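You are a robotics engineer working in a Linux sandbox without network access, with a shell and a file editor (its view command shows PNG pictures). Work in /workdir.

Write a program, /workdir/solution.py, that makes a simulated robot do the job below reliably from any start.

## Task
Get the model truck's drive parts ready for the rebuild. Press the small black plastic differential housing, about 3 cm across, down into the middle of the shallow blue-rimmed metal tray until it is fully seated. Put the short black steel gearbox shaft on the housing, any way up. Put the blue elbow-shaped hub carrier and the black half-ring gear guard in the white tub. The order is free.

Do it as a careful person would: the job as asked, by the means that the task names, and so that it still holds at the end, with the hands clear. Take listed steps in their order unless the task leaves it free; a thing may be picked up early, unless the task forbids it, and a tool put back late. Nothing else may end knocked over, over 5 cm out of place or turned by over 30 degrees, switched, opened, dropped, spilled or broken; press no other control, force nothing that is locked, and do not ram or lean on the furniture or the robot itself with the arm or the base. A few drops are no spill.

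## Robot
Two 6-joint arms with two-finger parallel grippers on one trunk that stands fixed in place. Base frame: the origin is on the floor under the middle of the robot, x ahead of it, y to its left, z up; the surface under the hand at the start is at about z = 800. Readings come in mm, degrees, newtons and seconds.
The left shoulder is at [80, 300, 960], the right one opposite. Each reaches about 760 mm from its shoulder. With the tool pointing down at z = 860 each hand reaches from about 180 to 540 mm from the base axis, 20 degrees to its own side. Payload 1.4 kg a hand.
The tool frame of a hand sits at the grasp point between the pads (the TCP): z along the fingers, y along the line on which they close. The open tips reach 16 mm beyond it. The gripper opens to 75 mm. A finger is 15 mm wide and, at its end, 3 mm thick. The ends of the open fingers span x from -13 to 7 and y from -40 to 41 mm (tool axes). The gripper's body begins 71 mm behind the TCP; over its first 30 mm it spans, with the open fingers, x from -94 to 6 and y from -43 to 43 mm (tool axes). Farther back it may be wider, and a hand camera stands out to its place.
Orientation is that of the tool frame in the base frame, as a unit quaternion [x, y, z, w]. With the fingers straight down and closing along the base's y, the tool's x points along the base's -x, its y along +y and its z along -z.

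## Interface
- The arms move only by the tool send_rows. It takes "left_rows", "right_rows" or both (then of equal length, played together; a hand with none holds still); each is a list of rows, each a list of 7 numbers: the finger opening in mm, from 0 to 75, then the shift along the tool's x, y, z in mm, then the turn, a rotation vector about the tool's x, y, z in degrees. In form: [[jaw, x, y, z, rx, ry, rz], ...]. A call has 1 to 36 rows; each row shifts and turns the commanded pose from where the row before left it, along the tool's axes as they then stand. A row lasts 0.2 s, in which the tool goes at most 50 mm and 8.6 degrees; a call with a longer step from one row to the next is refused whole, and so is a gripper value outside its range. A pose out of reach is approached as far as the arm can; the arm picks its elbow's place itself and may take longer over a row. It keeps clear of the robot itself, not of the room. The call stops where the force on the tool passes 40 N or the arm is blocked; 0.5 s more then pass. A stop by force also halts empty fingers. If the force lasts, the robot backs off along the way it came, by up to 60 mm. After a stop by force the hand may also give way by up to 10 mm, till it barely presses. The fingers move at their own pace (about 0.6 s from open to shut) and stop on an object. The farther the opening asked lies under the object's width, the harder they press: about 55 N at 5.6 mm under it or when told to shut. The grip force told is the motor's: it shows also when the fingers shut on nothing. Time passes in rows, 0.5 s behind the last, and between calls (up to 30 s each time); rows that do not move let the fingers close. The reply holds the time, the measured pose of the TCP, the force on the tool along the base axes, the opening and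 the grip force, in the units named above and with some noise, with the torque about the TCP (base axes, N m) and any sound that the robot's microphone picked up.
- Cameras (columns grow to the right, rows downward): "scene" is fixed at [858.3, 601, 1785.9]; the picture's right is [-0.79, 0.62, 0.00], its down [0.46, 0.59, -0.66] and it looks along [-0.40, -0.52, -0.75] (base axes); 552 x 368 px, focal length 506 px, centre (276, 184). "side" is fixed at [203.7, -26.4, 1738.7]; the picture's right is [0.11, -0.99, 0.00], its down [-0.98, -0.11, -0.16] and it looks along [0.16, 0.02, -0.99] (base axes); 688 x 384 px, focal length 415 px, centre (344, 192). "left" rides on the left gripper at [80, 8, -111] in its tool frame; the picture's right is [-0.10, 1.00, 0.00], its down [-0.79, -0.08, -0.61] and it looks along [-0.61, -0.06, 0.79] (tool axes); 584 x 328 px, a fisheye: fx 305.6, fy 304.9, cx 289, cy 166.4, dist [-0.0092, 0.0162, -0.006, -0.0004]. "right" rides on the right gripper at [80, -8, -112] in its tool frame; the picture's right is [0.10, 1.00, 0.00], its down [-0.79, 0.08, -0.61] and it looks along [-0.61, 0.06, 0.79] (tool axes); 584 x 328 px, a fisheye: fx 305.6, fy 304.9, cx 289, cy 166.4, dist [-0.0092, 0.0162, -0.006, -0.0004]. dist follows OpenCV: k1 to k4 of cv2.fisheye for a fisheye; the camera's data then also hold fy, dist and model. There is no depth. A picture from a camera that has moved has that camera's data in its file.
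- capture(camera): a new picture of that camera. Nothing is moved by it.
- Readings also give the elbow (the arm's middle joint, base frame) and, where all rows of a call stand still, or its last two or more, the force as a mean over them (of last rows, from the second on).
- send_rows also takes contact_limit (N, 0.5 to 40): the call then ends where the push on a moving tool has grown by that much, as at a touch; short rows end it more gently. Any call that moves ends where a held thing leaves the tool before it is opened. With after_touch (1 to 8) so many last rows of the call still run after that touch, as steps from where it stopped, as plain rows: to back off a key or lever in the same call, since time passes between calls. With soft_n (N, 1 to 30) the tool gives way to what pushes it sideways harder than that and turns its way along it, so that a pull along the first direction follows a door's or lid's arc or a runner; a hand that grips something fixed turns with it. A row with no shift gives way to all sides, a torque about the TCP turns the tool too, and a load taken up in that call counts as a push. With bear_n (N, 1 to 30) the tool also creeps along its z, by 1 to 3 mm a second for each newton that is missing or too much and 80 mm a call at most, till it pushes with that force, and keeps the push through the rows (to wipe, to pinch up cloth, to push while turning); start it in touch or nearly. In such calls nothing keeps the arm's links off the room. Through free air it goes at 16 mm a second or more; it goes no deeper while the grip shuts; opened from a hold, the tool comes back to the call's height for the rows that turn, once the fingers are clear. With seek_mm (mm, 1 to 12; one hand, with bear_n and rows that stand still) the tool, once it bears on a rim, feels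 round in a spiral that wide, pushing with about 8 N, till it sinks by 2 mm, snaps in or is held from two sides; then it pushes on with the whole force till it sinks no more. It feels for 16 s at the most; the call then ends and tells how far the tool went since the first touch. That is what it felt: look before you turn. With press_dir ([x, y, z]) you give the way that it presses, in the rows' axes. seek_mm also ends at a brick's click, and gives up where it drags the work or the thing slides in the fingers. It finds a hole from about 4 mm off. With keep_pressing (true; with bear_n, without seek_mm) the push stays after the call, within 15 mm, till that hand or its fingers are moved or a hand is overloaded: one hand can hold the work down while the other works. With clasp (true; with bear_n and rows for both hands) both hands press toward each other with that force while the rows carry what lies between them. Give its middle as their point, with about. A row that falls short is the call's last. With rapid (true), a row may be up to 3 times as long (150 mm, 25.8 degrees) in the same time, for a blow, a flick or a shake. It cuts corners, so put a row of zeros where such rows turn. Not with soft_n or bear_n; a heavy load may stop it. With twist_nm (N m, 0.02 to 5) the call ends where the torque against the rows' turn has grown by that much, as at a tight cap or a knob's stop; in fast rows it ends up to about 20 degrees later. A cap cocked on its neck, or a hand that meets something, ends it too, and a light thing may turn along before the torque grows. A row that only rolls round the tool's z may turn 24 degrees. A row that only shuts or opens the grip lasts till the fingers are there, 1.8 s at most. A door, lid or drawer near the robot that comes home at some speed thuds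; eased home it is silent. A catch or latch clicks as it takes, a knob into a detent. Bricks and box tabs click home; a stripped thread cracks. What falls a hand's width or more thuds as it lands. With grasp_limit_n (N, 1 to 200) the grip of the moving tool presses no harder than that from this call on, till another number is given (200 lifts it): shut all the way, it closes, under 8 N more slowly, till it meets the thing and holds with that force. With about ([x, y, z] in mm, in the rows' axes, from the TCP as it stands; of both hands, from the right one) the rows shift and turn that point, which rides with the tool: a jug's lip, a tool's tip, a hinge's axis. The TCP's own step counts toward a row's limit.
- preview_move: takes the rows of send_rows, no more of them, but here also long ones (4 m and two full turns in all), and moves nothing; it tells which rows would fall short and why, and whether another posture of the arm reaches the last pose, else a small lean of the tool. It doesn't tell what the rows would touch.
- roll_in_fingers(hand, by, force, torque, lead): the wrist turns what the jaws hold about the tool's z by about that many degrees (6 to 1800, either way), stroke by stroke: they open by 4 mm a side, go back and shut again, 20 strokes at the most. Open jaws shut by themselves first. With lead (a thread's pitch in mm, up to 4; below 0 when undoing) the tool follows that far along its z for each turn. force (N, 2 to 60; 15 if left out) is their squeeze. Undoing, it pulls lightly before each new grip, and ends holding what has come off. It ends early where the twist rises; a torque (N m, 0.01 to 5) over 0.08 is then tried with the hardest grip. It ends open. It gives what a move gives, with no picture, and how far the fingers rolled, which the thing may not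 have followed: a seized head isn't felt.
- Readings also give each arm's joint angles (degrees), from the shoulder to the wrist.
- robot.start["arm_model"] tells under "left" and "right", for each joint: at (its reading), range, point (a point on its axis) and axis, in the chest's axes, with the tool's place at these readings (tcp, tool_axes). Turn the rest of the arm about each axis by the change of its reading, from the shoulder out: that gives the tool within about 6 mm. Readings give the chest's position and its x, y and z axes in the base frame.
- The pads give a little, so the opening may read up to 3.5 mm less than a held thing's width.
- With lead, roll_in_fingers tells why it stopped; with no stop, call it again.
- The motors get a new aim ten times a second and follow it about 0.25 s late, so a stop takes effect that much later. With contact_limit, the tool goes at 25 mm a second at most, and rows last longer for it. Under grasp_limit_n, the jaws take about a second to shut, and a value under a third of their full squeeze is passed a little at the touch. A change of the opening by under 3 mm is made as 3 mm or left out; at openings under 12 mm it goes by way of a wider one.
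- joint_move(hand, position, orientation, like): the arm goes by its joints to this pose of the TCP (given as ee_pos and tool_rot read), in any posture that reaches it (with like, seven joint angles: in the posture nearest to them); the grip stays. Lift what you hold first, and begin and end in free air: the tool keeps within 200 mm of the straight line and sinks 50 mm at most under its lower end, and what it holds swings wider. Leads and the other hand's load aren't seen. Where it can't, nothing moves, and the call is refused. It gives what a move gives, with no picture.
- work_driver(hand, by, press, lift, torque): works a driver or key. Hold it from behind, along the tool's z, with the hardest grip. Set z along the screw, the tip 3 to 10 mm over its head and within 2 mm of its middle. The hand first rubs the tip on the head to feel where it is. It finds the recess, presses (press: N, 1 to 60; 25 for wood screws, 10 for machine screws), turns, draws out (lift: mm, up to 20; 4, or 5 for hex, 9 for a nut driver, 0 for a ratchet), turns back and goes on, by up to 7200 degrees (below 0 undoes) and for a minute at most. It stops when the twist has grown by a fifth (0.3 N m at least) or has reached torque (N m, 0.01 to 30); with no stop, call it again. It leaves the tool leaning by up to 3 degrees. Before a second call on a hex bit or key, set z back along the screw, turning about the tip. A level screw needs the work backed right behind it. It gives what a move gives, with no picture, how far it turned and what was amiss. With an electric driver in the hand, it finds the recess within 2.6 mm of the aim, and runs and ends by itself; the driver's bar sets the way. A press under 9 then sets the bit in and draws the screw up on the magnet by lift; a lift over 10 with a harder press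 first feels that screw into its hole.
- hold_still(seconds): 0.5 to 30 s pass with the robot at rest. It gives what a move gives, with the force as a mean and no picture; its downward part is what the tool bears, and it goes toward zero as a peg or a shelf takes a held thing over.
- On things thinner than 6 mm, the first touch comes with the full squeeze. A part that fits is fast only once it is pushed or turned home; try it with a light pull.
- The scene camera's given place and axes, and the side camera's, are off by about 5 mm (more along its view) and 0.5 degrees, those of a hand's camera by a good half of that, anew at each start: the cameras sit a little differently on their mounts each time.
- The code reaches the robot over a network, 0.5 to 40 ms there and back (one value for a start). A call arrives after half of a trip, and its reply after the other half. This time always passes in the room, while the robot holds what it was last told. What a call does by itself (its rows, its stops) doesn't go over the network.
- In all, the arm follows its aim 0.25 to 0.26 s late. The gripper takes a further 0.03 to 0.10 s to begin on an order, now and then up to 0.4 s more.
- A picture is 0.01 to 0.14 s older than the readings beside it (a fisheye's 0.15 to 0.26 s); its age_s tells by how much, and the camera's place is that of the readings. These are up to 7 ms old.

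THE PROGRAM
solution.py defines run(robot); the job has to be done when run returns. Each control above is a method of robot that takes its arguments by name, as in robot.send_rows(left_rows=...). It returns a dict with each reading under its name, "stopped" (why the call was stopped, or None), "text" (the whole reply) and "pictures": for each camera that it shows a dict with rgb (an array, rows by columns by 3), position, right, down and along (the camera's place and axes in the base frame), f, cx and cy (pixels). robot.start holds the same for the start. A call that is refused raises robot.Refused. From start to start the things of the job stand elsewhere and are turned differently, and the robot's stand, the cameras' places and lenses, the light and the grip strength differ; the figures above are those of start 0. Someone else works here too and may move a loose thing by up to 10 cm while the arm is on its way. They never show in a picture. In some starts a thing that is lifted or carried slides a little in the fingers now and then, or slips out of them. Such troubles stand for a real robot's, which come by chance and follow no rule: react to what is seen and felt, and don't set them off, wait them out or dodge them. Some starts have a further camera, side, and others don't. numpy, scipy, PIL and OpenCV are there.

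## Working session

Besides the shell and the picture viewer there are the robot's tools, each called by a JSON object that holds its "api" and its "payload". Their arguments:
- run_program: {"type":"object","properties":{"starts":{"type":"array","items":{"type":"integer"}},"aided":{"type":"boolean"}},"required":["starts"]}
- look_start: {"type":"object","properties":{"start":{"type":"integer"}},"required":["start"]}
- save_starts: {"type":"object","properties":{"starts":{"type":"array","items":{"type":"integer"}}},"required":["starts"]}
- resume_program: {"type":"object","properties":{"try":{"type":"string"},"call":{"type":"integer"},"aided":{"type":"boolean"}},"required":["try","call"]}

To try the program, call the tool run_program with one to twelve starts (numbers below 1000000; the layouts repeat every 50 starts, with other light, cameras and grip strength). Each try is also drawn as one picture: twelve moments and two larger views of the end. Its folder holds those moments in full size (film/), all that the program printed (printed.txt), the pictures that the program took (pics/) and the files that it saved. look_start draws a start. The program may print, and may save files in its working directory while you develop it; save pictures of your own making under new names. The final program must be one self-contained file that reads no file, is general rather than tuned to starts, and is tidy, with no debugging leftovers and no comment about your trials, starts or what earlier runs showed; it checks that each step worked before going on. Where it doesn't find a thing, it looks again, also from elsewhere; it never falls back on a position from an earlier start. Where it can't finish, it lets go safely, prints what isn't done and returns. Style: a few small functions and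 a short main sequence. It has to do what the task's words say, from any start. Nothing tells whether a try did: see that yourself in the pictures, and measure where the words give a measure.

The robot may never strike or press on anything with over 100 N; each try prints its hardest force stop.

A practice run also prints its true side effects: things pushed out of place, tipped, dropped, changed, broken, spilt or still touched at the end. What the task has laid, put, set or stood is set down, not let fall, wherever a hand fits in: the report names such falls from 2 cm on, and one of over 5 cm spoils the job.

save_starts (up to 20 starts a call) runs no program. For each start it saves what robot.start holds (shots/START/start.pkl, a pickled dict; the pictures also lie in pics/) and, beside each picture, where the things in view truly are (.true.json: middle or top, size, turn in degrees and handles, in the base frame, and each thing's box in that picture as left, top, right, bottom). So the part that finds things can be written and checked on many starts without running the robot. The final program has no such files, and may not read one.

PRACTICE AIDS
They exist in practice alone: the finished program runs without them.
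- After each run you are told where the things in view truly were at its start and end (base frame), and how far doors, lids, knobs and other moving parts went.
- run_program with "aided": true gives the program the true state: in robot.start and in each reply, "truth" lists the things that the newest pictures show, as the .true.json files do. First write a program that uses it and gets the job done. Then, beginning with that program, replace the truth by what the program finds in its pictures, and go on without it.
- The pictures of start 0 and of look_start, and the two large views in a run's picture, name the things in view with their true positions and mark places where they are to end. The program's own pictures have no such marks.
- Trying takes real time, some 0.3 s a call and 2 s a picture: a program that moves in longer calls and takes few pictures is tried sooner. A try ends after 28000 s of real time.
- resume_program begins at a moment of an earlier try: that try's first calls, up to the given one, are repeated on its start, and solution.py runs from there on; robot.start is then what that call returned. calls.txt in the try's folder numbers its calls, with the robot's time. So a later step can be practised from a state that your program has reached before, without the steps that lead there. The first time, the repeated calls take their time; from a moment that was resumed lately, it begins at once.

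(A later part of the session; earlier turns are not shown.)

```bash
cd /workdir && ls && wc -l src/*.py
```

```text
dev
lib_dev.py
pics
runs
shots
solution.py
src
start0
v
  151 src/a_base.py
  241 src/b_arm.py
  367 src/c_see.py
  182 src/d_plan.py
  410 src/e_job.py
 1351 total
```

```bash
cd /workdir && cat src/a_base.py src/b_arm.py
```

```text
"""Seats the differential housing in the tray, lays the shaft on it and puts the hub carrier and gear guard in the tub.

Each arm first calibrates itself from the pictures of its hand camera. Things are found by fitting their outlines.
Lengths are in mm and angles in degrees. A hand's pose is (position, axes). A thing's pose is (x, y, z of its foot, yaw);
that of a tumbled thing goes on with its roll and pitch about its middle.
"""
from collections import Counter, namedtuple

import cv2
import numpy as np
from scipy.optimize import least_squares
from scipy.spatial import cKDTree
from scipy.spatial.transform import Rotation

TABLE = 800.0
X, Y, Z = range(3)
UP = np.array([0.0, 0.0, 1.0])


class Setback(Exception):
    """A step did not go as planned and has to be planned anew."""


class DeadEnd(Setback):
    """A thing can be neither seen nor reached, so that trying again at once is of no use."""


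# ---------------------------------------------------------------- shapes

def turn(axis, degrees):
    a, i, j = np.radians(degrees), (axis + 1) % 3, (axis + 2) % 3
    R = np.zeros(np.shape(a) + (3, 3))
    R[..., axis, axis] = 1
    R[..., i, i] = R[..., j, j] = np.cos(a)
    R[..., j, i], R[..., i, j] = np.sin(a), -np.sin(a)
    return R


def apply(R, v):
    return (R @ np.asarray(v, float)[..., None])[..., 0]


def wrap(degrees):
    return (degrees + 180) % 360 - 180


def ramp(value, zero, one):
    return np.clip((value - zero) / (one - zero), 0, 1)


def grid(*axes):
    return np.stack(np.meshgrid(*axes, indexing='ij'), -1).reshape(-1, len(axes)).astype(float)


def arc(radius, x=0.0, y=0.0, angles=range(0, 360, 45)):
    return np.c_[x + radius * np.cos(np.radians(angles)), y + radius * np.sin(np.radians(angles))]


def prism(outline, low, high, taper=1.0):
    """Corners of an upright convex piece; taper scales its foot."""
    xy = np.reshape(outline, (-1, 2)).astype(float)
    return np.r_[np.c_[xy * taper, np.full(len(xy), low)], np.c_[xy, np.full(len(xy), high)]]


def rod(start, end, radius, y, z):
    return prism(arc(radius, y, z), start, end)[:, [2, 0, 1]]


def wall(line, high, thick, taper=1.0):
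    return [prism(np.r_[arc(thick / 2, *a), arc(thick / 2, *b)][::2], 0, high, taper) for a, b in zip(line, line[1:])]


def placed(pieces, pose):
    if len(pose) > 4:
        middle, R = np.vstack(pieces).mean(0), turn(Y, pose[5]) @ turn(X, pose[4])
        pieces = [(piece - middle) @ R.T + middle for piece in pieces]
        pose = pose[:4] - [0, 0, min(piece[:, Z].min() for piece in pieces), 0]
    R = turn(Z, pose[3])
    return [piece @ R.T + pose[:3] for piece in pieces]


def compose(origin, local):
    """The poses that are given relative to another pose."""
    pose = np.asarray(local, float) + 0 * origin[..., :1]
    pose[..., :3] = origin[..., :3] + apply(turn(Z, origin[..., 3]), pose[..., :3])
    pose[..., 3] += origin[..., 3]
    return pose


def relative(pose, origin):
    local = pose + 0.0 * origin[..., :1]
    local[..., :3] = apply(turn(Z, -origin[..., 3]), pose[..., :3] - origin[..., :3])
    local[..., 3] = wrap(pose[..., 3] - origin[..., 3])
    return local


TRAY_RIM = np.reshape([-29.6, -28.3, 29.1, -15.4, 35.5, -8.5, 37.2, 16.6,
                       31, 22.3, -30.4, 23, -36.3, 16.9, -36.1, -23.6], (-1, 2))
TUB_RIM = arc(57, angles=range(0, 360, 15))
TRAY_FLOOR, TUB_FLOOR, TUB_FLOOR_RADIUS = 2.0, 4.0, 47.0
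OUTLINES = {
    'tub': [prism(TUB_RIM, 66, 67)],
    'tray': [prism(TRAY_RIM, 0, 11.8, 0.91)],
    'carrier': [prism([-19.8, 8.9, 3.9, 9.2, 5.8, 17.1, -17.8, 17], 0, 18.9), rod(-3.5, 18.4, 7.4, -8.3, 8.3),
                prism([-15, 10.7, -15.5, -3.3, -6, -10.8, 7.4, -6.6, 1.5, 10.3], 0, 17.4),
                prism(arc(2.5, -6.8, -14.1), 10.4, 17.9)],
    'guard': wall(arc(19.6, 4.5, -5.7, np.linspace(-12, 209, 8)), 17, 2.6) + [
        prism([-24.3, -20.9, -20.3, 10.2, -11.4, 19.2, 1.4, 20.5, 4.3, -0.5], 0, 2.5),
        prism([3.3, 19.9, 16.3, 11.6, 21.7, -8.2, -0.3, 1.1], 0, 8.4)],
    'housing': [np.array([(-11.9, -3.4, 0), (13, -4.4, 0), (7.7, 7.8, 0), (-9.7, 1.9, 0), (10.6, 9.1, 3.5), (0, -5.6, 3.9),
                          (-10.1, -5.1, 13.4), (15.9, -6.5, 12.4), (12.4, 5.3, 12.8), (-11.2, 4.6, 10.9)]),
                prism([-14.9, -3, -7.2, -3.2, 0.2, 7.2, -14, 5.3], 0, 6.2),
                prism(arc(1.7, -10.1, -8.5), 6.9, 11.4), prism(arc(1.7, 3.1, 6.5), 0, 12.1)],
    'shaft': [rod(-13.2, -3.6, 4.7, 0, 5), rod(-15.3, 16.1, 1.3, 0, 4.4), rod(9.6, 12.1, 2.5, 0, 8.2)],
}
TUMBLES = {'housing': [(66, 0), (180, 0), (246, 0), (270, -4)],
           'carrier': [(0, 0), (178, 0), (90, -61), (-90, 55), (-90, 0)],
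           'guard': [(0, 0), (180, 0), (-95, 33), (-118, -7), (-130, -46), (90, 12)]}
SHAFT_SEAT = np.array([4, -0.5, 12.5, 180])
SOLIDS = dict(OUTLINES, tub=wall(np.r_[TUB_RIM, TUB_RIM[:1]], 67, 3, 0.86),
              tray=wall(np.r_[TRAY_RIM, TRAY_RIM[:1]] * 0.96, 13, 3, 0.91))
SCREENS = dict(OUTLINES, tub=[prism(TUB_RIM, 0, 67, 0.86)], tray=[],
               housing=OUTLINES['housing'] + placed(OUTLINES['shaft'], SHAFT_SEAT))
TRAY_MOUTH = [prism(TRAY_RIM * [0.9, 0.86] - [0, 0.3], 11.5, 12)]
RADIUS = {name: max(np.hypot(*piece[:, :2].T).max() for piece in pieces) for name, pieces in OUTLINES.items()}

# A finger's sections along the tool's z: how far back it reaches along x, and how thick it is.
FINGER = np.array([(-68, -82, 34), (-50, -72, 25), (-32, -41, 16), (-12, -24, 8), (4, -12, 4), (16, -1, 2)])
BOXES = np.array([[(-94, -45, -260), (1, 45, -61)], [(0, -16, -129), (74, 16, -113)], [(74, -24, -135), (106, 24, -102)]])
TIP, CAMERA_CHIN = np.array([2.5, 0.0, 13.0]), np.array([104.0, 0.0, -105.0])


def hand_pieces(opening):
    """Both fingers and the gripper's body, in tool axes."""
    h = opening / 2
    return [np.array([(x, side * y, z) for z, back, thick in pair for x in (back, 6) for y in (h, h + thick)])
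            for pair in zip(FINGER, FINGER[1:]) for side in (1, -1)] + [grid(*BOXES[0].T)]


def distance(points, others):
    """The level distance from each point to the nearest of the others."""
    return cKDTree(others[:, :2]).query(points[..., :2])[0]


def edge_points(pieces):
    """Points a few millimetres apart along the edges of the pieces."""
    points = [np.linspace(piece, np.roll(piece, 1, 0), 12).reshape(-1, 3) for piece in pieces]
    points = np.vstack(points)
    return points[np.unique((points / 5).round(), axis=0, return_index=True)[1]]


# ---------------------------------------------------------------- arms

SIDE = {'left': 1, 'right': -1}
LINKS, WRIST_TO_TCP = np.array([264.0, 252.3, 73.8]), np.array([44.0, 0.0, 166.5])
LOW, HIGH = np.array([-100, -20, 14, -68, -78, -112]), np.array([100, 150, 152, 98, 78, 112])
FRICTION = np.array([0.3, 0.6, 0.35, 0.3, 0.25, 0.25])
STIFFNESS = np.array([80, 80, 80, 10, 10, 10]) * 1000.0
HAND_WEIGHT_AT = np.array([-40.0, 0.0, -117.0])
FLEX, PLAY = np.array([0, 12, 3, 23, 0, 0]) * 1e-4, np.array([0, 0, 0, 0.12, 0.24, 0.14])
BACKLASH = np.array([0.14, 0, 0, 0, 0, 0])
BODY_FRONT, BODY_TOP, SHOULDER_RADIUS, SHUT = 186.0, 855.0, 85.0, 1.0


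def shoulder(hand):
    return np.array([60.0, 300.0 * SIDE[hand], 960.0])


def forward(hand, q):
    """The tool's pose at these angles of the joints: swing, lift, bend, pitch, wave, roll."""
    swing, lift, bend, pitch, wave, roll = np.moveaxis(q, -1, 0)
    slopes = np.radians(np.stack([lift, lift - bend, lift - bend - pitch], -1))
    wrist = np.stack([20 + np.cos(slopes) @ LINKS, 0 * swing, np.sin(slopes) @ LINKS], -1)
    R = turn(Z, swing) @ turn(Y, bend + pitch - lift) @ turn(Z, wave) @ turn(Y, 90) @ turn(Z, roll)
    return shoulder(hand) + apply(turn(Z, swing), wrist) + R @ WRIST_TO_TCP, R


def inverse(hand, p, R, least_bend=0):
    """The joint angles for a pose; where the arm would have less than its least bend, it stops short at that height."""
    w = p - R @ WRIST_TO_TCP - shoulder(hand)
    swing = np.arctan2(w[..., 1], w[..., 0])
    L = turn(Z, -np.degrees(swing)) @ R
    dip, (a, b, c) = np.arctan2(L[..., 2, 2], L[..., 0, 2]), LINKS
    r, z = np.hypot(w[..., 0], w[..., 1]) - 20 - c * np.cos(dip), w[..., 2] - c * np.sin(dip)
    r = np.minimum(r, np.sqrt(a * a + b * b + 2 * a * b * np.cos(np.radians(least_bend)) - z * z))
    bend = np.arccos(np.clip((r * r + z * z - a * a - b * b) / (2 * a * b), -1, 1))
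    lift = np.arctan2(z, r) + np.arctan2(b * np.sin(bend), a + b * np.cos(bend))
    unrolled = L[..., 0, :] * np.sin(dip)[..., None] - L[..., 2, :] * np.cos(dip)[..., None]
    roll = np.arctan2(-unrolled[..., 1], unrolled[..., 0])
    return np.degrees(np.stack([swing, lift, bend, lift - bend - dip, np.arcsin(L[..., 1, 2]), roll], -1))


def levers(hand, q, point):
    """How far a point of the tool rises for a radian of each joint."""
    p, R = forward(hand, q[..., None, :] + np.eye(7, 6, -1) * 0.01)
    height = (p + R @ point)[..., 2]
    return (height[..., 1:] - height[..., :1]) / np.radians(0.01)


def sag(hand, q):
    """What the hand's weight adds to the joints' readings by flex and play."""
    lever = levers(hand, q, HAND_WEIGHT_AT)
    return -lever * FLEX - np.tanh(lever / 8) * PLAY


def pointing(stance):
    """The tool's pose for a stance: the fingertips' x, y and z, the heading, and the fingers' tilt towards it."""
    R = turn(Z, stance[..., 3]) @ turn(Y, 180 - stance[..., 4])
    return stance[..., :3] - R @ TIP, R


class Arm:
    """One arm: its calibrated kinematics, and moves that allow for the friction of its soft joints."""

    def __init__(self, robot, hand):
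        self.robot, self.hand, self.jaw, self.load, self.q = robot, hand, 75.0, None, np.zeros(6)
        self.read(robot.start)
        self.reset_aim()
        (p, R), picture = forward(hand, self.motors), robot.start['pictures'][hand]
        self.home, self.warmth = self.motors, wood_warmth(picture)
        axes = np.transpose([picture[key] for key in ('right', 'down', 'along')])
        self.mount = R.T @ (picture['position'] - p), R.T @ axes
        self.correct(np.zeros(15))

    def correct(self, errors):
        """Takes on the errors of the joints' zeros, of the hand's place at home, and of the camera's turn and place."""
        self.errors, self.offset = errors, errors[:6]
        self.shift = errors[6:9] + forward(self.hand, self.home)[0] - self.bent(self.home)[0]
        self.lens = self.mount[0] + errors[12:]
        self.lens_axes = Rotation.from_rotvec(errors[9:12], degrees=True).as_matrix() @ self.mount[1]

    def read(self, reply):
        self.motors = inverse(self.hand, np.array(reply[self.hand + '_ee_pos']),
                              Rotation.from_quat(reply[self.hand + '_tool_rot']).as_matrix())
        self.q = np.clip(self.q, self.motors - BACKLASH, self.motors + BACKLASH)
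        self.opening = reply[self.hand + '_opening']

    def reset_aim(self):
        self.aim, self.bias, self.shaken = self.motors, np.zeros(6), False

    def recover(self):
        """After a stop, takes the hand into free air and away from full stretch, where its aim can be known again."""
        if self.shaken:
            above = self.raised(self.stance(), max(TABLE + 90 - self.stance()[2], 0))
            inward = (shoulder(self.hand)[:2] - above[:2]) * 0.06 * ramp(self.q[2], 45, 25)
            self.go([above, above + [*inward, 0, 0, 0]], step=10, still=3)
            self.reset_aim()

    def bent(self, q):
        return forward(self.hand, q + self.offset + sag(self.hand, q + self.offset))

    def pose(self):
        p, R = self.bent(self.q)
        return p + self.shift, R

    def camera(self, q):
        p, R = self.bent(q)
        return p + self.shift + R @ self.lens, R @ self.lens_axes

    def stance(self):
        p, R = self.pose()
        heading = np.degrees(np.arctan2(-R[0, 1], R[1, 1]))
        forwards, _, up = turn(Z, -heading) @ R[:, 2]
        return np.r_[p + R @ TIP, heading, np.degrees(np.arctan2(forwards, -up))]

    def joints(self, route):
        """The motors' angles along a route; on the way, the arm keeps off full stretch as far as it does at both ends."""
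        p, R = pointing(np.vstack([self.stance(), route]))
        at_ends = inverse(self.hand, p - self.shift, R, LOW[2] - 2)[[0, -1], 2]
        q = inverse(self.hand, p - self.shift, R, min(*at_ends, 32))[1:]
        return q - sag(self.hand, q) - self.offset

    def margin(self, stance, opening=75):
        """About how many degrees are left to a joint's limit, or till a finger or the camera meets the robot's body."""
        p, R = pointing(stance)
        q = inverse(self.hand, p - self.shift, R) - self.offset
        p, R = forward(self.hand, q)
        half = opening / 2 + 2
        corners = [(x, side * y, z) for x, y, z in ((4, half, 14), (-41, half, -32), (105, 20, -100)) for side in (1, -1)]
        x, y, z = np.moveaxis(p[..., None] + R @ np.transpose(corners), -2, 0)
        room = np.minimum(np.maximum(x - BODY_FRONT, z - BODY_TOP), np.hypot(x - 60, np.abs(y) - 300) - SHOULDER_RADIUS)
        return np.minimum(np.minimum(q - LOW, HIGH - q).min(-1), room.min(-1) / 2)

    def raised(self, stance, height):
        """A stance above another; a stretched arm draws it in towards the shoulder, so as to stretch no further."""
        q = inverse(self.hand, *pointing(stance - [*self.shift, 0, 0]))
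        lift, bend, inward = q[..., 1:2], q[..., 2:3], shoulder(self.hand)[:2] - stance[..., :2]
        pull = ramp(bend, 65, 35) * height * (np.sin(np.radians(lift - bend / 2)) + height / 1000)
        above = stance + [0.0, 0, height, 0, 0]
        above[..., :2] += pull * inward / np.linalg.norm(inward, axis=-1, keepdims=True)
        return above

    def route(self, corners):
        """Stances along straight lines from here through the corners, turning the way that the wrist allows."""
        corners = np.vstack([self.stance(), corners])
        x, y = (corners[:, :2] - shoulder(self.hand)[:2]).T
        bearing = np.degrees(np.arctan2(y, x))
        corners[:, 3] = bearing + wrap(corners[:, 3] - bearing)
        return np.vstack([np.linspace(a, b, int(np.abs((b - a) / [24, 24, 24, 4.5, 4.5]).max()) + 2)[1:]
                          for a, b in zip(corners, corners[1:])])

    def steps(self, path, step):
        """Joint angles along a path, a row apart; closer near full stretch, where the links trail the motors."""
        steps = []
        for start, end in zip(path, path[1:]):
            p, R = forward(self.hand, np.linspace(start, end, 5))
            angle = np.degrees(Rotation.from_matrix(R[:-1].transpose(0, 2, 1) @ R[1:]).magnitude().max())
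            stretch = np.ptp(1 / np.sin(np.radians(np.clip([start[2], end[2]], 14, 90))))
            count = np.ceil(max(4 * np.linalg.norm(np.diff(p, axis=0), axis=1).max() / step, 4 * angle / 7, 6 * stretch, 1))
            steps += list(np.linspace(start, end, int(count) + 1)[1:])
        return steps

    def send(self, aims, still=0, **options):
        p, R = forward(self.hand, np.array([self.aim, *self.steps([self.aim, *aims], 45)]))
        back = R[:-1].transpose(0, 2, 1)
        rows = np.c_[np.full(len(back), self.jaw), apply(back, np.diff(p, axis=0)),
                     Rotation.from_matrix(back @ R[1:]).as_rotvec(degrees=True)].tolist()
        rows += [[self.jaw, 0, 0, 0, 0, 0, 0]] * still
        for i in range(0, len(rows), 36):
            reply = self.robot.send_rows(**{self.hand + '_rows': rows[i:i + 36]}, **options)
            stop = reply['stopped'] or 'out of reach' in reply['text'] and 'out of reach'
            if stop:
                break
        self.aim, opening = aims[-1], self.opening
        self.read(reply)
        if stop:
            self.reset_aim()
            self.shaken = True
        if self.load and self.opening < SHUT:
            self.load, stop = None, f'the {self.load.name} has slipped out'
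        elif self.load and self.opening < opening - 3.5:
            self.load = self.load._replace(pose=np.r_[self.load.pose, 0, 0][:6])
            stop = f'the {self.load.name} has shifted in the fingers'
        if stop:
            raise Setback(f'{self.hand} arm: {stop}')

    def go(self, corners, step=40, still=0):
        """Passes through stances, aiming ahead of each joint by its friction and by the bias that it has shown."""
        targets = np.clip(self.joints(self.route(corners)), LOW - 3, HIGH + 3)
        last, way, aims = self.q, np.zeros(6), [self.aim]
        for q in self.steps([self.q, *targets], step):
            going = np.abs(q - last) > 0.06
            self.q = np.where(going & (np.sign(q - last) != way), last, self.q)
            way, last = np.where(going, np.sign(q - last), way), np.where(going, q, last)
            aims.append(np.where(going, q + way * FRICTION + self.bias, aims[-1]))
        self.send(aims[1:], still)
        self.bias = np.clip(self.bias + 0.5 * (last - self.q) * np.abs(way), -2, 2)

    def land(self, stance, aside, above):
        """Comes down slowly on a stance; tries again, ever less strictly, if the fingertips end too far aside or above."""
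        bias_in_free_air = self.bias
        for tries in range(9):
            self.go(stance, step=1, still=1)
            (x, y, z), bias = (self.stance() - stance)[:3] / (1 + 0.15 * tries), self.bias
            TRACE('land', *(self.stance() - stance)[:3])
            if np.hypot(x, y) > aside and tries < 8:
                self.go(self.raised(stance, 12), step=1.5)
                self.bias = bias
            elif z < above:
                return
        self.bias = bias_in_free_air

    def lean(self, force):
        """Pushes straight down, as near to the force as the joints' springs allow. Gives the aims on the way."""
        give = -np.degrees(levers(self.hand, self.q + self.offset, TIP) * force / STIFFNESS)
        aims = self.aim + np.linspace(0, 1, 4 + int(force / 2))[:, None] * give
        p = forward(self.hand, aims)[0]
        allowed = ((np.linalg.norm(p - p[0], axis=1) < 75) & (np.abs(aims - self.aim).max(1) < 14)
                   & (aims > LOW - 3).all(1) & (aims < HIGH + 3).all(1))
        aims = aims[:max(np.cumprod(allowed).sum(), 1)]
        self.send(aims, still=3)
        return aims

    def steady(self):
        """A nearly straight arm jumps up or down at each new order, so it rests its fingertips lightly on the ground."""
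        if self.q[2] < 50:
            self.lean(1.3 * ramp(self.q[2], 55, 25))

    def press(self, force):
        self.go(self.stance() - [0, 0, 4, 0, 0], step=1)
        aims = self.lean(force)
        TRACE('pressed', self, force * (len(aims) - 1) / (3 + int(force / 2)))
        self.send(aims[::-1])

    def grip(self, jaw, **options):
        self.jaw = float(jaw)
        self.send([self.aim], still=2, **options)

    def look(self, clutter):
        return View(self, self.robot.capture(camera=self.hand)['pictures'][self.hand], clutter)
```

```bash
cd /workdir && cat src/e_job.py
```

```text
# ---------------------------------------------------------------- finding things

# Stances of the left hand; the right hand's are their mirror images.
PARKED = np.array([290, 390, 940, 20, 0])
SURVEY = np.array([(330, 230, 967, -30, 0), (230, 100, 957, -50, -5), (300, -10, 937, -15, 5), (420, -40, 937, 10, 20),
                   (500, 40, 937, -40, 20), (480, 160, 947, -90, 10), (380, 130, 917, -130, 5), (350, 50, 910, -75, 25),
                   (430, 80, 910, -25, 35), (400, 100, 910, 40, 10), (450, 150, 927, 0, 10), (300, 150, 910, 10, 20)])


def mirrored(arm, stance):
    return stance * [1, SIDE[arm.hand], 1, SIDE[arm.hand], 1]


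class Scene:
    """The arms, and what is known about the table."""

    def __init__(self, robot):
        self.arms = [Arm(robot, hand) for hand in SIDE]
        self.things, self.stowed, self.handled, self.clutter = {}, {}, set(), np.zeros((0, 3))
        self.seatings, self.seated_views, self.failures, self.detours = 0, {}, Counter(), Counter()

    def loads(self):
        return {arm.load.name: arm.load.pose for arm in self.arms if arm.load}

    def tumble(self, name):
        return {**self.things, **self.loads()}[name][4:]

    def obstacles(self, name=None):
        pieces = [placed(SOLIDS[other], pose) for other, pose in self.things.items() if other != name]
        if 'tub' in self.things:
            pieces += [placed(SOLIDS[other], compose(self.things['tub'], pose)) for other, pose in self.stowed.items()]
        return np.vstack([self.clutter, *map(edge_points, pieces)])

    def missing(self):
        return [name for name in OUTLINES if name not in [*self.things, *self.stowed, *self.loads()]]

    def holder(self, name):
        """The tray or the tub, if the thing lies in it."""
        for holder, reach in (('tray', [34, 24]), ('tub', 42)):
            if name in BASES and holder in self.things:
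                if (np.abs(relative(self.things[name], self.things[holder])[:2]) < reach).all():
                    return holder

    def note_rest(self, name, base, pose):
        """Notes where a thing has been set down; a tumbled one, or the shaft on the housing, has to be seen first."""
        self.seatings += base == 'tray'
        self.detours[name] += base is None
        if base == 'tub':
            self.stowed[name] = relative(pose, self.things[base])
        elif len(pose) == 4 and base != 'housing':
            self.things[name] = pose


def glide(scene, arm, stance):
    """Takes the hand to a stance by the lowest way that clears everything."""
    arm.recover()
    start, points = arm.stance(), scene.obstacles()
    for height in range(int(TABLE + 45), 950, 15):
        corners = [arm.raised(end, max(height - end[2], 0)) for end in (start, stance)]
        route = arm.route(corners)
        route = route[route[:, 2] > height - 3]
        under = points[distance(points, route) < 55] if len(route) else points[:0]
        headroom = route[:, 2].min(initial=height) - under[:, 2].max(initial=0)
        if clearance(route, 40, points).min(initial=50) > 18 and headroom > 28:
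            break
    arm.go([*corners, stance], still=3)


def park(scene, arm):
    if np.linalg.norm((arm.stance() - mirrored(arm, PARKED))[:3]) > 30:
        glide(scene, arm, mirrored(arm, PARKED))


def travel(scene, arm, stance):
    park(scene, scene.arms[arm is scene.arms[0]])
    glide(scene, arm, stance)


def look_from(scene, arm, stance):
    travel(scene, arm, stance)
    if not arm.load and arm.jaw < 75:
        arm.grip(75)
    return arm.look(scene.clutter)


def find_missing(scene, views):
    """Searches the views for all missing things; those that have been held may have tumbled."""
    for name in scene.missing():
        shown = [(view, view.evidence(name, scene.things)) for view in views]
        pose = search(shown, name, TUMBLES.get(name, []) if name in scene.handled else [], scene.clutter)
        if pose is not None:
            scene.things[name] = pose
            pose[Z] += TRAY_FLOOR * (scene.holder(name) == 'tray')


def map_clutter(scene, views, points):
    """Notes what else covers the table, and the points that rise above it there."""
    shown = [(view, view.evidence('clutter', scene.things)) for view in views]
    cells = grid(range(150, 830, 8), range(-420, 420, 8), [TABLE])
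    cells = cells[mosaic(shown, cells[None])[0][0] > 0.7] + 6 * UP
    points = points[(points[:, 2] > TABLE + 12) & (points[:, 2] < TABLE + 200) & (points[:, 0] > 450)]
    points = points[(distance(points, cells) < 6) & (cKDTree(points).query(points, 3)[0][:, 2] < 12)]
    known = scene.obstacles()
    scene.clutter = np.vstack([part[distance(part, known) > 10] for part in (cells, points)])


def survey(scene):
    """Looks over the table with both hands, calibrates the arms, and finds the things."""
    views = [look_from(scene, arm, mirrored(arm, stance)) for arm in scene.arms for stance in SURVEY]
    pairs = feature_pairs(views)
    for _ in range(2):
        points, scene.things = calibrate(scene.arms, views, pairs, scene.things), {}
        find_missing(scene, views)
    look_again(scene, OUTLINES, lookouts(scene))
    map_clutter(scene, views, points)
    TRACE('survey', scene)


def lookouts(scene):
    """Rounds of stances to look from: around the hand that is at work, then all over the table."""
    arms = sorted(scene.arms, key=lambda arm: arm.stance()[2])
    rounds = [(arm, [vantage(arm, arms[0].stance()[:2] + [0, side]) for side in (-35, 35)]) for arm in arms]
    return rounds + [(arm, mirrored(arm, SURVEY[first::2])) for first in (1, 0) for arm in arms[::1 - 2 * first]]


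def look_closely(scene, name):
    """Two steep views of a thing, by the nearer hand."""
    arm = min(scene.arms, key=lambda arm: np.linalg.norm(shoulder(arm.hand) - scene.things[name][:3]))
    return [look_from(scene, arm, overlook(arm, scene.things[name], side)) for side in (1, -1)]


def find_anew(scene, name, views):
    """How a thing that has left the fingers has come to lie shows for sure only with the help of steep views."""
    steep = look_closely(scene, name)
    if scene.holder(name) == 'tray':
        locate(scene, 'tray', steep)
    pose = scene.things.pop(name)
    find_missing(scene, views + steep)
    scene.things.setdefault(name, pose)


def look_again(scene, names, rounds):
    """Looks from more and more places, till it has found the things. Gives those that stay missing."""
    views, lost = [], scene.missing()
    for arm, stances in rounds:
        if set(names) & set(scene.missing()):
            views += [look_from(scene, arm, stance) for stance in stances]
            find_missing(scene, views)
    for name in lost:
        if name in scene.things and name in scene.handled:
            find_anew(scene, name, views)
    return [name for name in names if name in scene.missing()]


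def locate(scene, name, views):
    """Corrects a thing's pose by new pictures. What lies in it goes with it."""
    old, moved = scene.things[name], [other for other in scene.things if name in (other, scene.holder(other))]
    new, badness = refit(views, name, old, scene.things)
    if badness is None:
        return
    poses = {other: compose(new, relative(scene.things.pop(other), old)) for other in moved}
    if badness > (0.48 if name == 'housing' else 0.6) or np.linalg.norm((new - old)[:2]) > 10:
        raise Setback(f'the {name} is not where it was')
    scene.things.update(poses, **{name: new})


def inspect(scene, arm, name):
    """Looks down on a thing with this hand and then the other, and corrects its pose."""
    arms = sorted(scene.arms, key=lambda other: other is not arm)
    views = [look_from(scene, other, vantage(other, scene.things[name])) for other in arms]
    locate(scene, name, views)
    return views


# ---------------------------------------------------------------- the job

GRIP_FORCE, PRESS_FORCE = 14, 28
STAGES, OVER_TUB = (HOVER, 30, 18, 10), 95
# The press takes the housing down, and a little the way that the fingers lean.
BEFORE_PRESS = np.array([-1.6, 0, 2, 0])


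def approach(scene, arm, guide, target, heights):
    """Comes down on a stance in stages; at each, a look at the guiding thing corrects the target."""
    views = []
    travel(scene, arm, arm.raised(target(), heights[0] + 15))
    for height in heights:
        arm.go(arm.raised(target(), height), step=max(height / 8, 1), still=1)
        if guide:
            views.append(arm.look(scene.clutter))
            locate(scene, guide, views)
    if heights[-1] > 10:
        arm.go(arm.raised(target(), 10), step=8)


def let_go(arm, width):
    bottom, arm.load = arm.stance(), None
    arm.grip(min(width + TIGHT_PLAY, 75))
    arm.go(arm.raised(bottom, 20), step=2.5)


def close_on(arm, name, pose, grasp):
    """Shuts the fingers on a thing and checks the hold. Gives the thing's pose in the hand."""
    spot, tumble = compose(pose, grasp[:4]), pose[4:]
    ahead = relative(arm.stance()[:4], spot)[X]
    arm.grip(0, grasp_limit_n=GRIP_FORCE)
    above, exacting = arm.stance()[Z] - spot[Z], BASES[name] != 'tub' and not len(tumble)
    TRACE('gripped', arm, name, grasp, ahead, above)
    too_thin = arm.opening < (5 if name == 'housing' else SHUT)
    if too_thin or above > 5 or exacting and (above > 3.5 or abs(arm.opening - grasp[4]) > 4):
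        let_go(arm, grasp[4] + 8)
        raise Setback(f'missed the {name}')
    return np.r_[relative(np.zeros(4), grasp[:4]) - [ahead, 0, above, 0], tumble]


def pick(scene, name, arm, grasp, tilt):
    """Takes a thing up from the table, the tray or the tub."""
    def target():
        return stances_for(scene.things[name], grasp, tilt)[0]

    holder, delicate = scene.holder(name), BASES[name] != 'tub'
    arm.jaw = min(grasp[4] + play_to_take(scene, name), 75)
    scene.failures[arm.hand, *grasp] += 1
    heights = [OVER_TUB - TUB_FLOOR] if holder == 'tub' else STAGES[:4 if delicate else 2]
    approach(scene, arm, holder or name, target, heights)
    scene.handled.add(name)
    arm.land(target(), *((2.5, 2.5) if delicate else (4, 3)))
    arm.steady()
    pose = close_on(arm, name, scene.things.pop(name), grasp)
    arm.load = Load(name, pose, tilt, max(arm.opening, grasp[4]))
    if holder == 'tray':
        scene.seated_views = {}
    arm.go(arm.raised(arm.stance(), OVER_TUB if holder == 'tub' else 30), step=8, still=1)
    TRACE('lifted', arm)
    scene.failures.clear()


def place(scene, arm, base, pose):
    """Sets the load down at a pose that is given relative to a base, or to the room if there is none."""
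    load = arm.load

    def end():
        return compose(scene.things[base], pose) if base else pose

    def target():
        stance = stances_for(end(), relative(np.zeros(4), load.pose), load.tilt)[0]
        return np.r_[compose(stance[:4], BEFORE_PRESS), load.tilt] if base == 'tray' else stance

    if base == 'tub':
        locate(scene, base, [look_from(scene, arm, vantage(arm, scene.things[base]))])
        approach(scene, arm, base, target, [OVER_TUB - pose[Z]])
        arm.land(target(), 4, 4)
    else:
        approach(scene, arm, 'tray' if base == 'housing' else base, target, STAGES if base else STAGES[1:2])
        arm.land(target(), 1.3 if base else 6, 1.5 if base == 'housing' else 3)
    TRACE('placed', arm, load.name)
    if base == 'tray':
        arm.press(PRESS_FORCE)
    rest = compose(arm.stance()[:4], load.pose)
    rest[Z] = TABLE + TUB_FLOOR if base == 'tub' else end()[Z]
    scene.note_rest(load.name, base, rest)
    let_go(arm, load.width)
    if base == 'tub':
        arm.go(arm.raised(target(), OVER_TUB - pose[Z]), step=15)
    TRACE('released', arm, load.name)


def look_into_tub(scene, name):
    """Two steep views with their evidence of the thing in the tub, or none if its colour does not show there."""
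    views = look_closely(scene, 'tub')
    locate(scene, 'tub', views)
    shown = [(view, view.evidence_in_tub(name, scene.things['tub'])) for view in views]
    TRACE('in tub', name, sum(evidence.prod(-1).sum() for _, evidence in shown))
    return shown if sum(evidence.prod(-1).sum() for _, evidence in shown) > 250 else []


def check_tub(scene, name):
    if not look_into_tub(scene, name):
        del scene.stowed[name]


def find_in_tub(scene, name):
    """What has fallen into the tub is to be taken up and set down properly; where no hand gets at it, it stays."""
    shown = look_into_tub(scene, name)
    if shown:
        scene.detours[name] += 1
        pose = scene.things[name] = search(shown, name, TUMBLES[name], scene.clutter, TABLE + TUB_FLOOR, leeway=0.1)
        if pose is None or scene.detours[name] > 4 or is_hemmed_in(scene, name, 40):
            del scene.things[name]
            scene.stowed[name] = np.array([0, 0, TUB_FLOOR, 0])


def check_housing(scene, arm):
    """Finds the seated housing; a small difference between where it was put and where it is seen is split."""
    views, as_put = inspect(scene, arm, 'tray'), scene.things['housing']
    scene.seated_views = {view.hand: view for view in views}
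    locate(scene, 'housing', views)
    scene.things['housing'] += np.clip(as_put - scene.things['housing'], -1.5, 1.5) / 2


def check_shaft(scene, arm):
    """Finds the shaft by how the tray has changed since the housing was seated."""
    views = inspect(scene, arm, 'tray')
    pose = shaft_in_tray(views, [changes(scene.seated_views[view.hand], view, scene.things) for view in views], scene.things)
    if pose is not None:
        scene.things['shaft'] = pose


def is_done(scene, name):
    if BASES[name] == 'tub':
        return name in scene.stowed
    if name not in scene.things or BASES[name] not in scene.things or len(scene.tumble(name)):
        return False
    x, y, z, _ = relative(scene.things[name], scene.things[BASES[name]])
    return scene.seated_views and np.hypot(x, y) < 2 + min(scene.seatings, 5) if name == 'housing' else z > 7


def find(scene, name):
    """Makes sure that the thing and its base are known. What has been lost may lie in the tub or the tray."""
    base, rounds = BASES[name], lookouts(scene)
    if not look_again(scene, [base], rounds) and base == 'tub' and name in scene.handled and name in scene.missing():
        find_in_tub(scene, name)
    unseen = look_again(scene, (name, base), rounds)
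    if unseen == ['shaft']:
        check_shaft(scene, scene.arms[0])
    elif unseen == ['housing']:
        find_missing(scene, inspect(scene, scene.arms[0], 'tray'))
    for lost in {name, base} & set(scene.missing()):
        raise DeadEnd(f'cannot see the {lost}')


def rescue(scene, name):
    """Puts a tumbled housing or a fallen shaft on bare table, and rolls the housing towards upright on the way."""
    if not scene.loads():
        arm, grasp, tilt, new_tilt = plan_rescue(scene, name)
        pick(scene, name, arm, grasp, tilt)
        arm.load = arm.load._replace(tilt=new_tilt)
    put_aside(scene)


def advance(scene, name):
    """Brings the thing one move nearer to its place, and checks how it has come to lie."""
    find(scene, name)
    if is_done(scene, name):
        return
    if not scene.loads() and not len(scene.tumble(name)) and is_hemmed_in(scene, name):
        scene.things[name] = np.r_[scene.things[name], 0, 0]
    if BASES[name] != 'tub' and len(scene.tumble(name)):
        return rescue(scene, name)
    if not scene.loads():
        pick(scene, name, *plan(scene, name)[:3])
    arm, _, _, base, pose = plan(scene, name)
    place(scene, arm, base, pose)
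    if base == 'tub':
        check_tub(scene, name)
    elif base == 'tray':
        check_housing(scene, arm)
    elif base == 'housing':
        check_shaft(scene, arm)


def put_aside(scene):
    for arm in scene.arms:
        if arm.load:
            place(scene, arm, None, plan(scene, arm.load.name, aside_only=True)[-1])


def withdraw(scene):
    for arm in scene.arms:
        park(scene, arm)


def attempt(scene, step, *details):
    """Runs a step with both arms in a known state. Gives what set it back, or None."""
    try:
        for arm in scene.arms:
            arm.recover()
        step(scene, *details)
    except Exception as setback:
        TRACE('setback', setback)
        print(setback)
        return setback


def insist(scene, step):
    """Tries a step up to three times, and tells whether it worked."""
    return not all(attempt(scene, step) for _ in range(3))


def work_on(scene, name):
    """Moves a thing on till it is in its place or out of sight or reach, and ends with empty hands."""
    for _ in range(6):
        if is_done(scene, name) or name == 'shaft' and not is_done(scene, 'housing'):
            break
        if isinstance(attempt(scene, advance, name), DeadEnd):
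            scene.things.pop(name, None)
            break
    insist(scene, put_aside)


def run(robot):
    scene = Scene(robot)
    if insist(scene, survey):
        for name in 3 * ('guard', 'carrier', 'housing', 'shaft'):
            work_on(scene, name)
    insist(scene, withdraw)
    for name in BASES:
        print(f'The {name} is', 'in its place.' if is_done(scene, name) else 'NOT in its place.')
```

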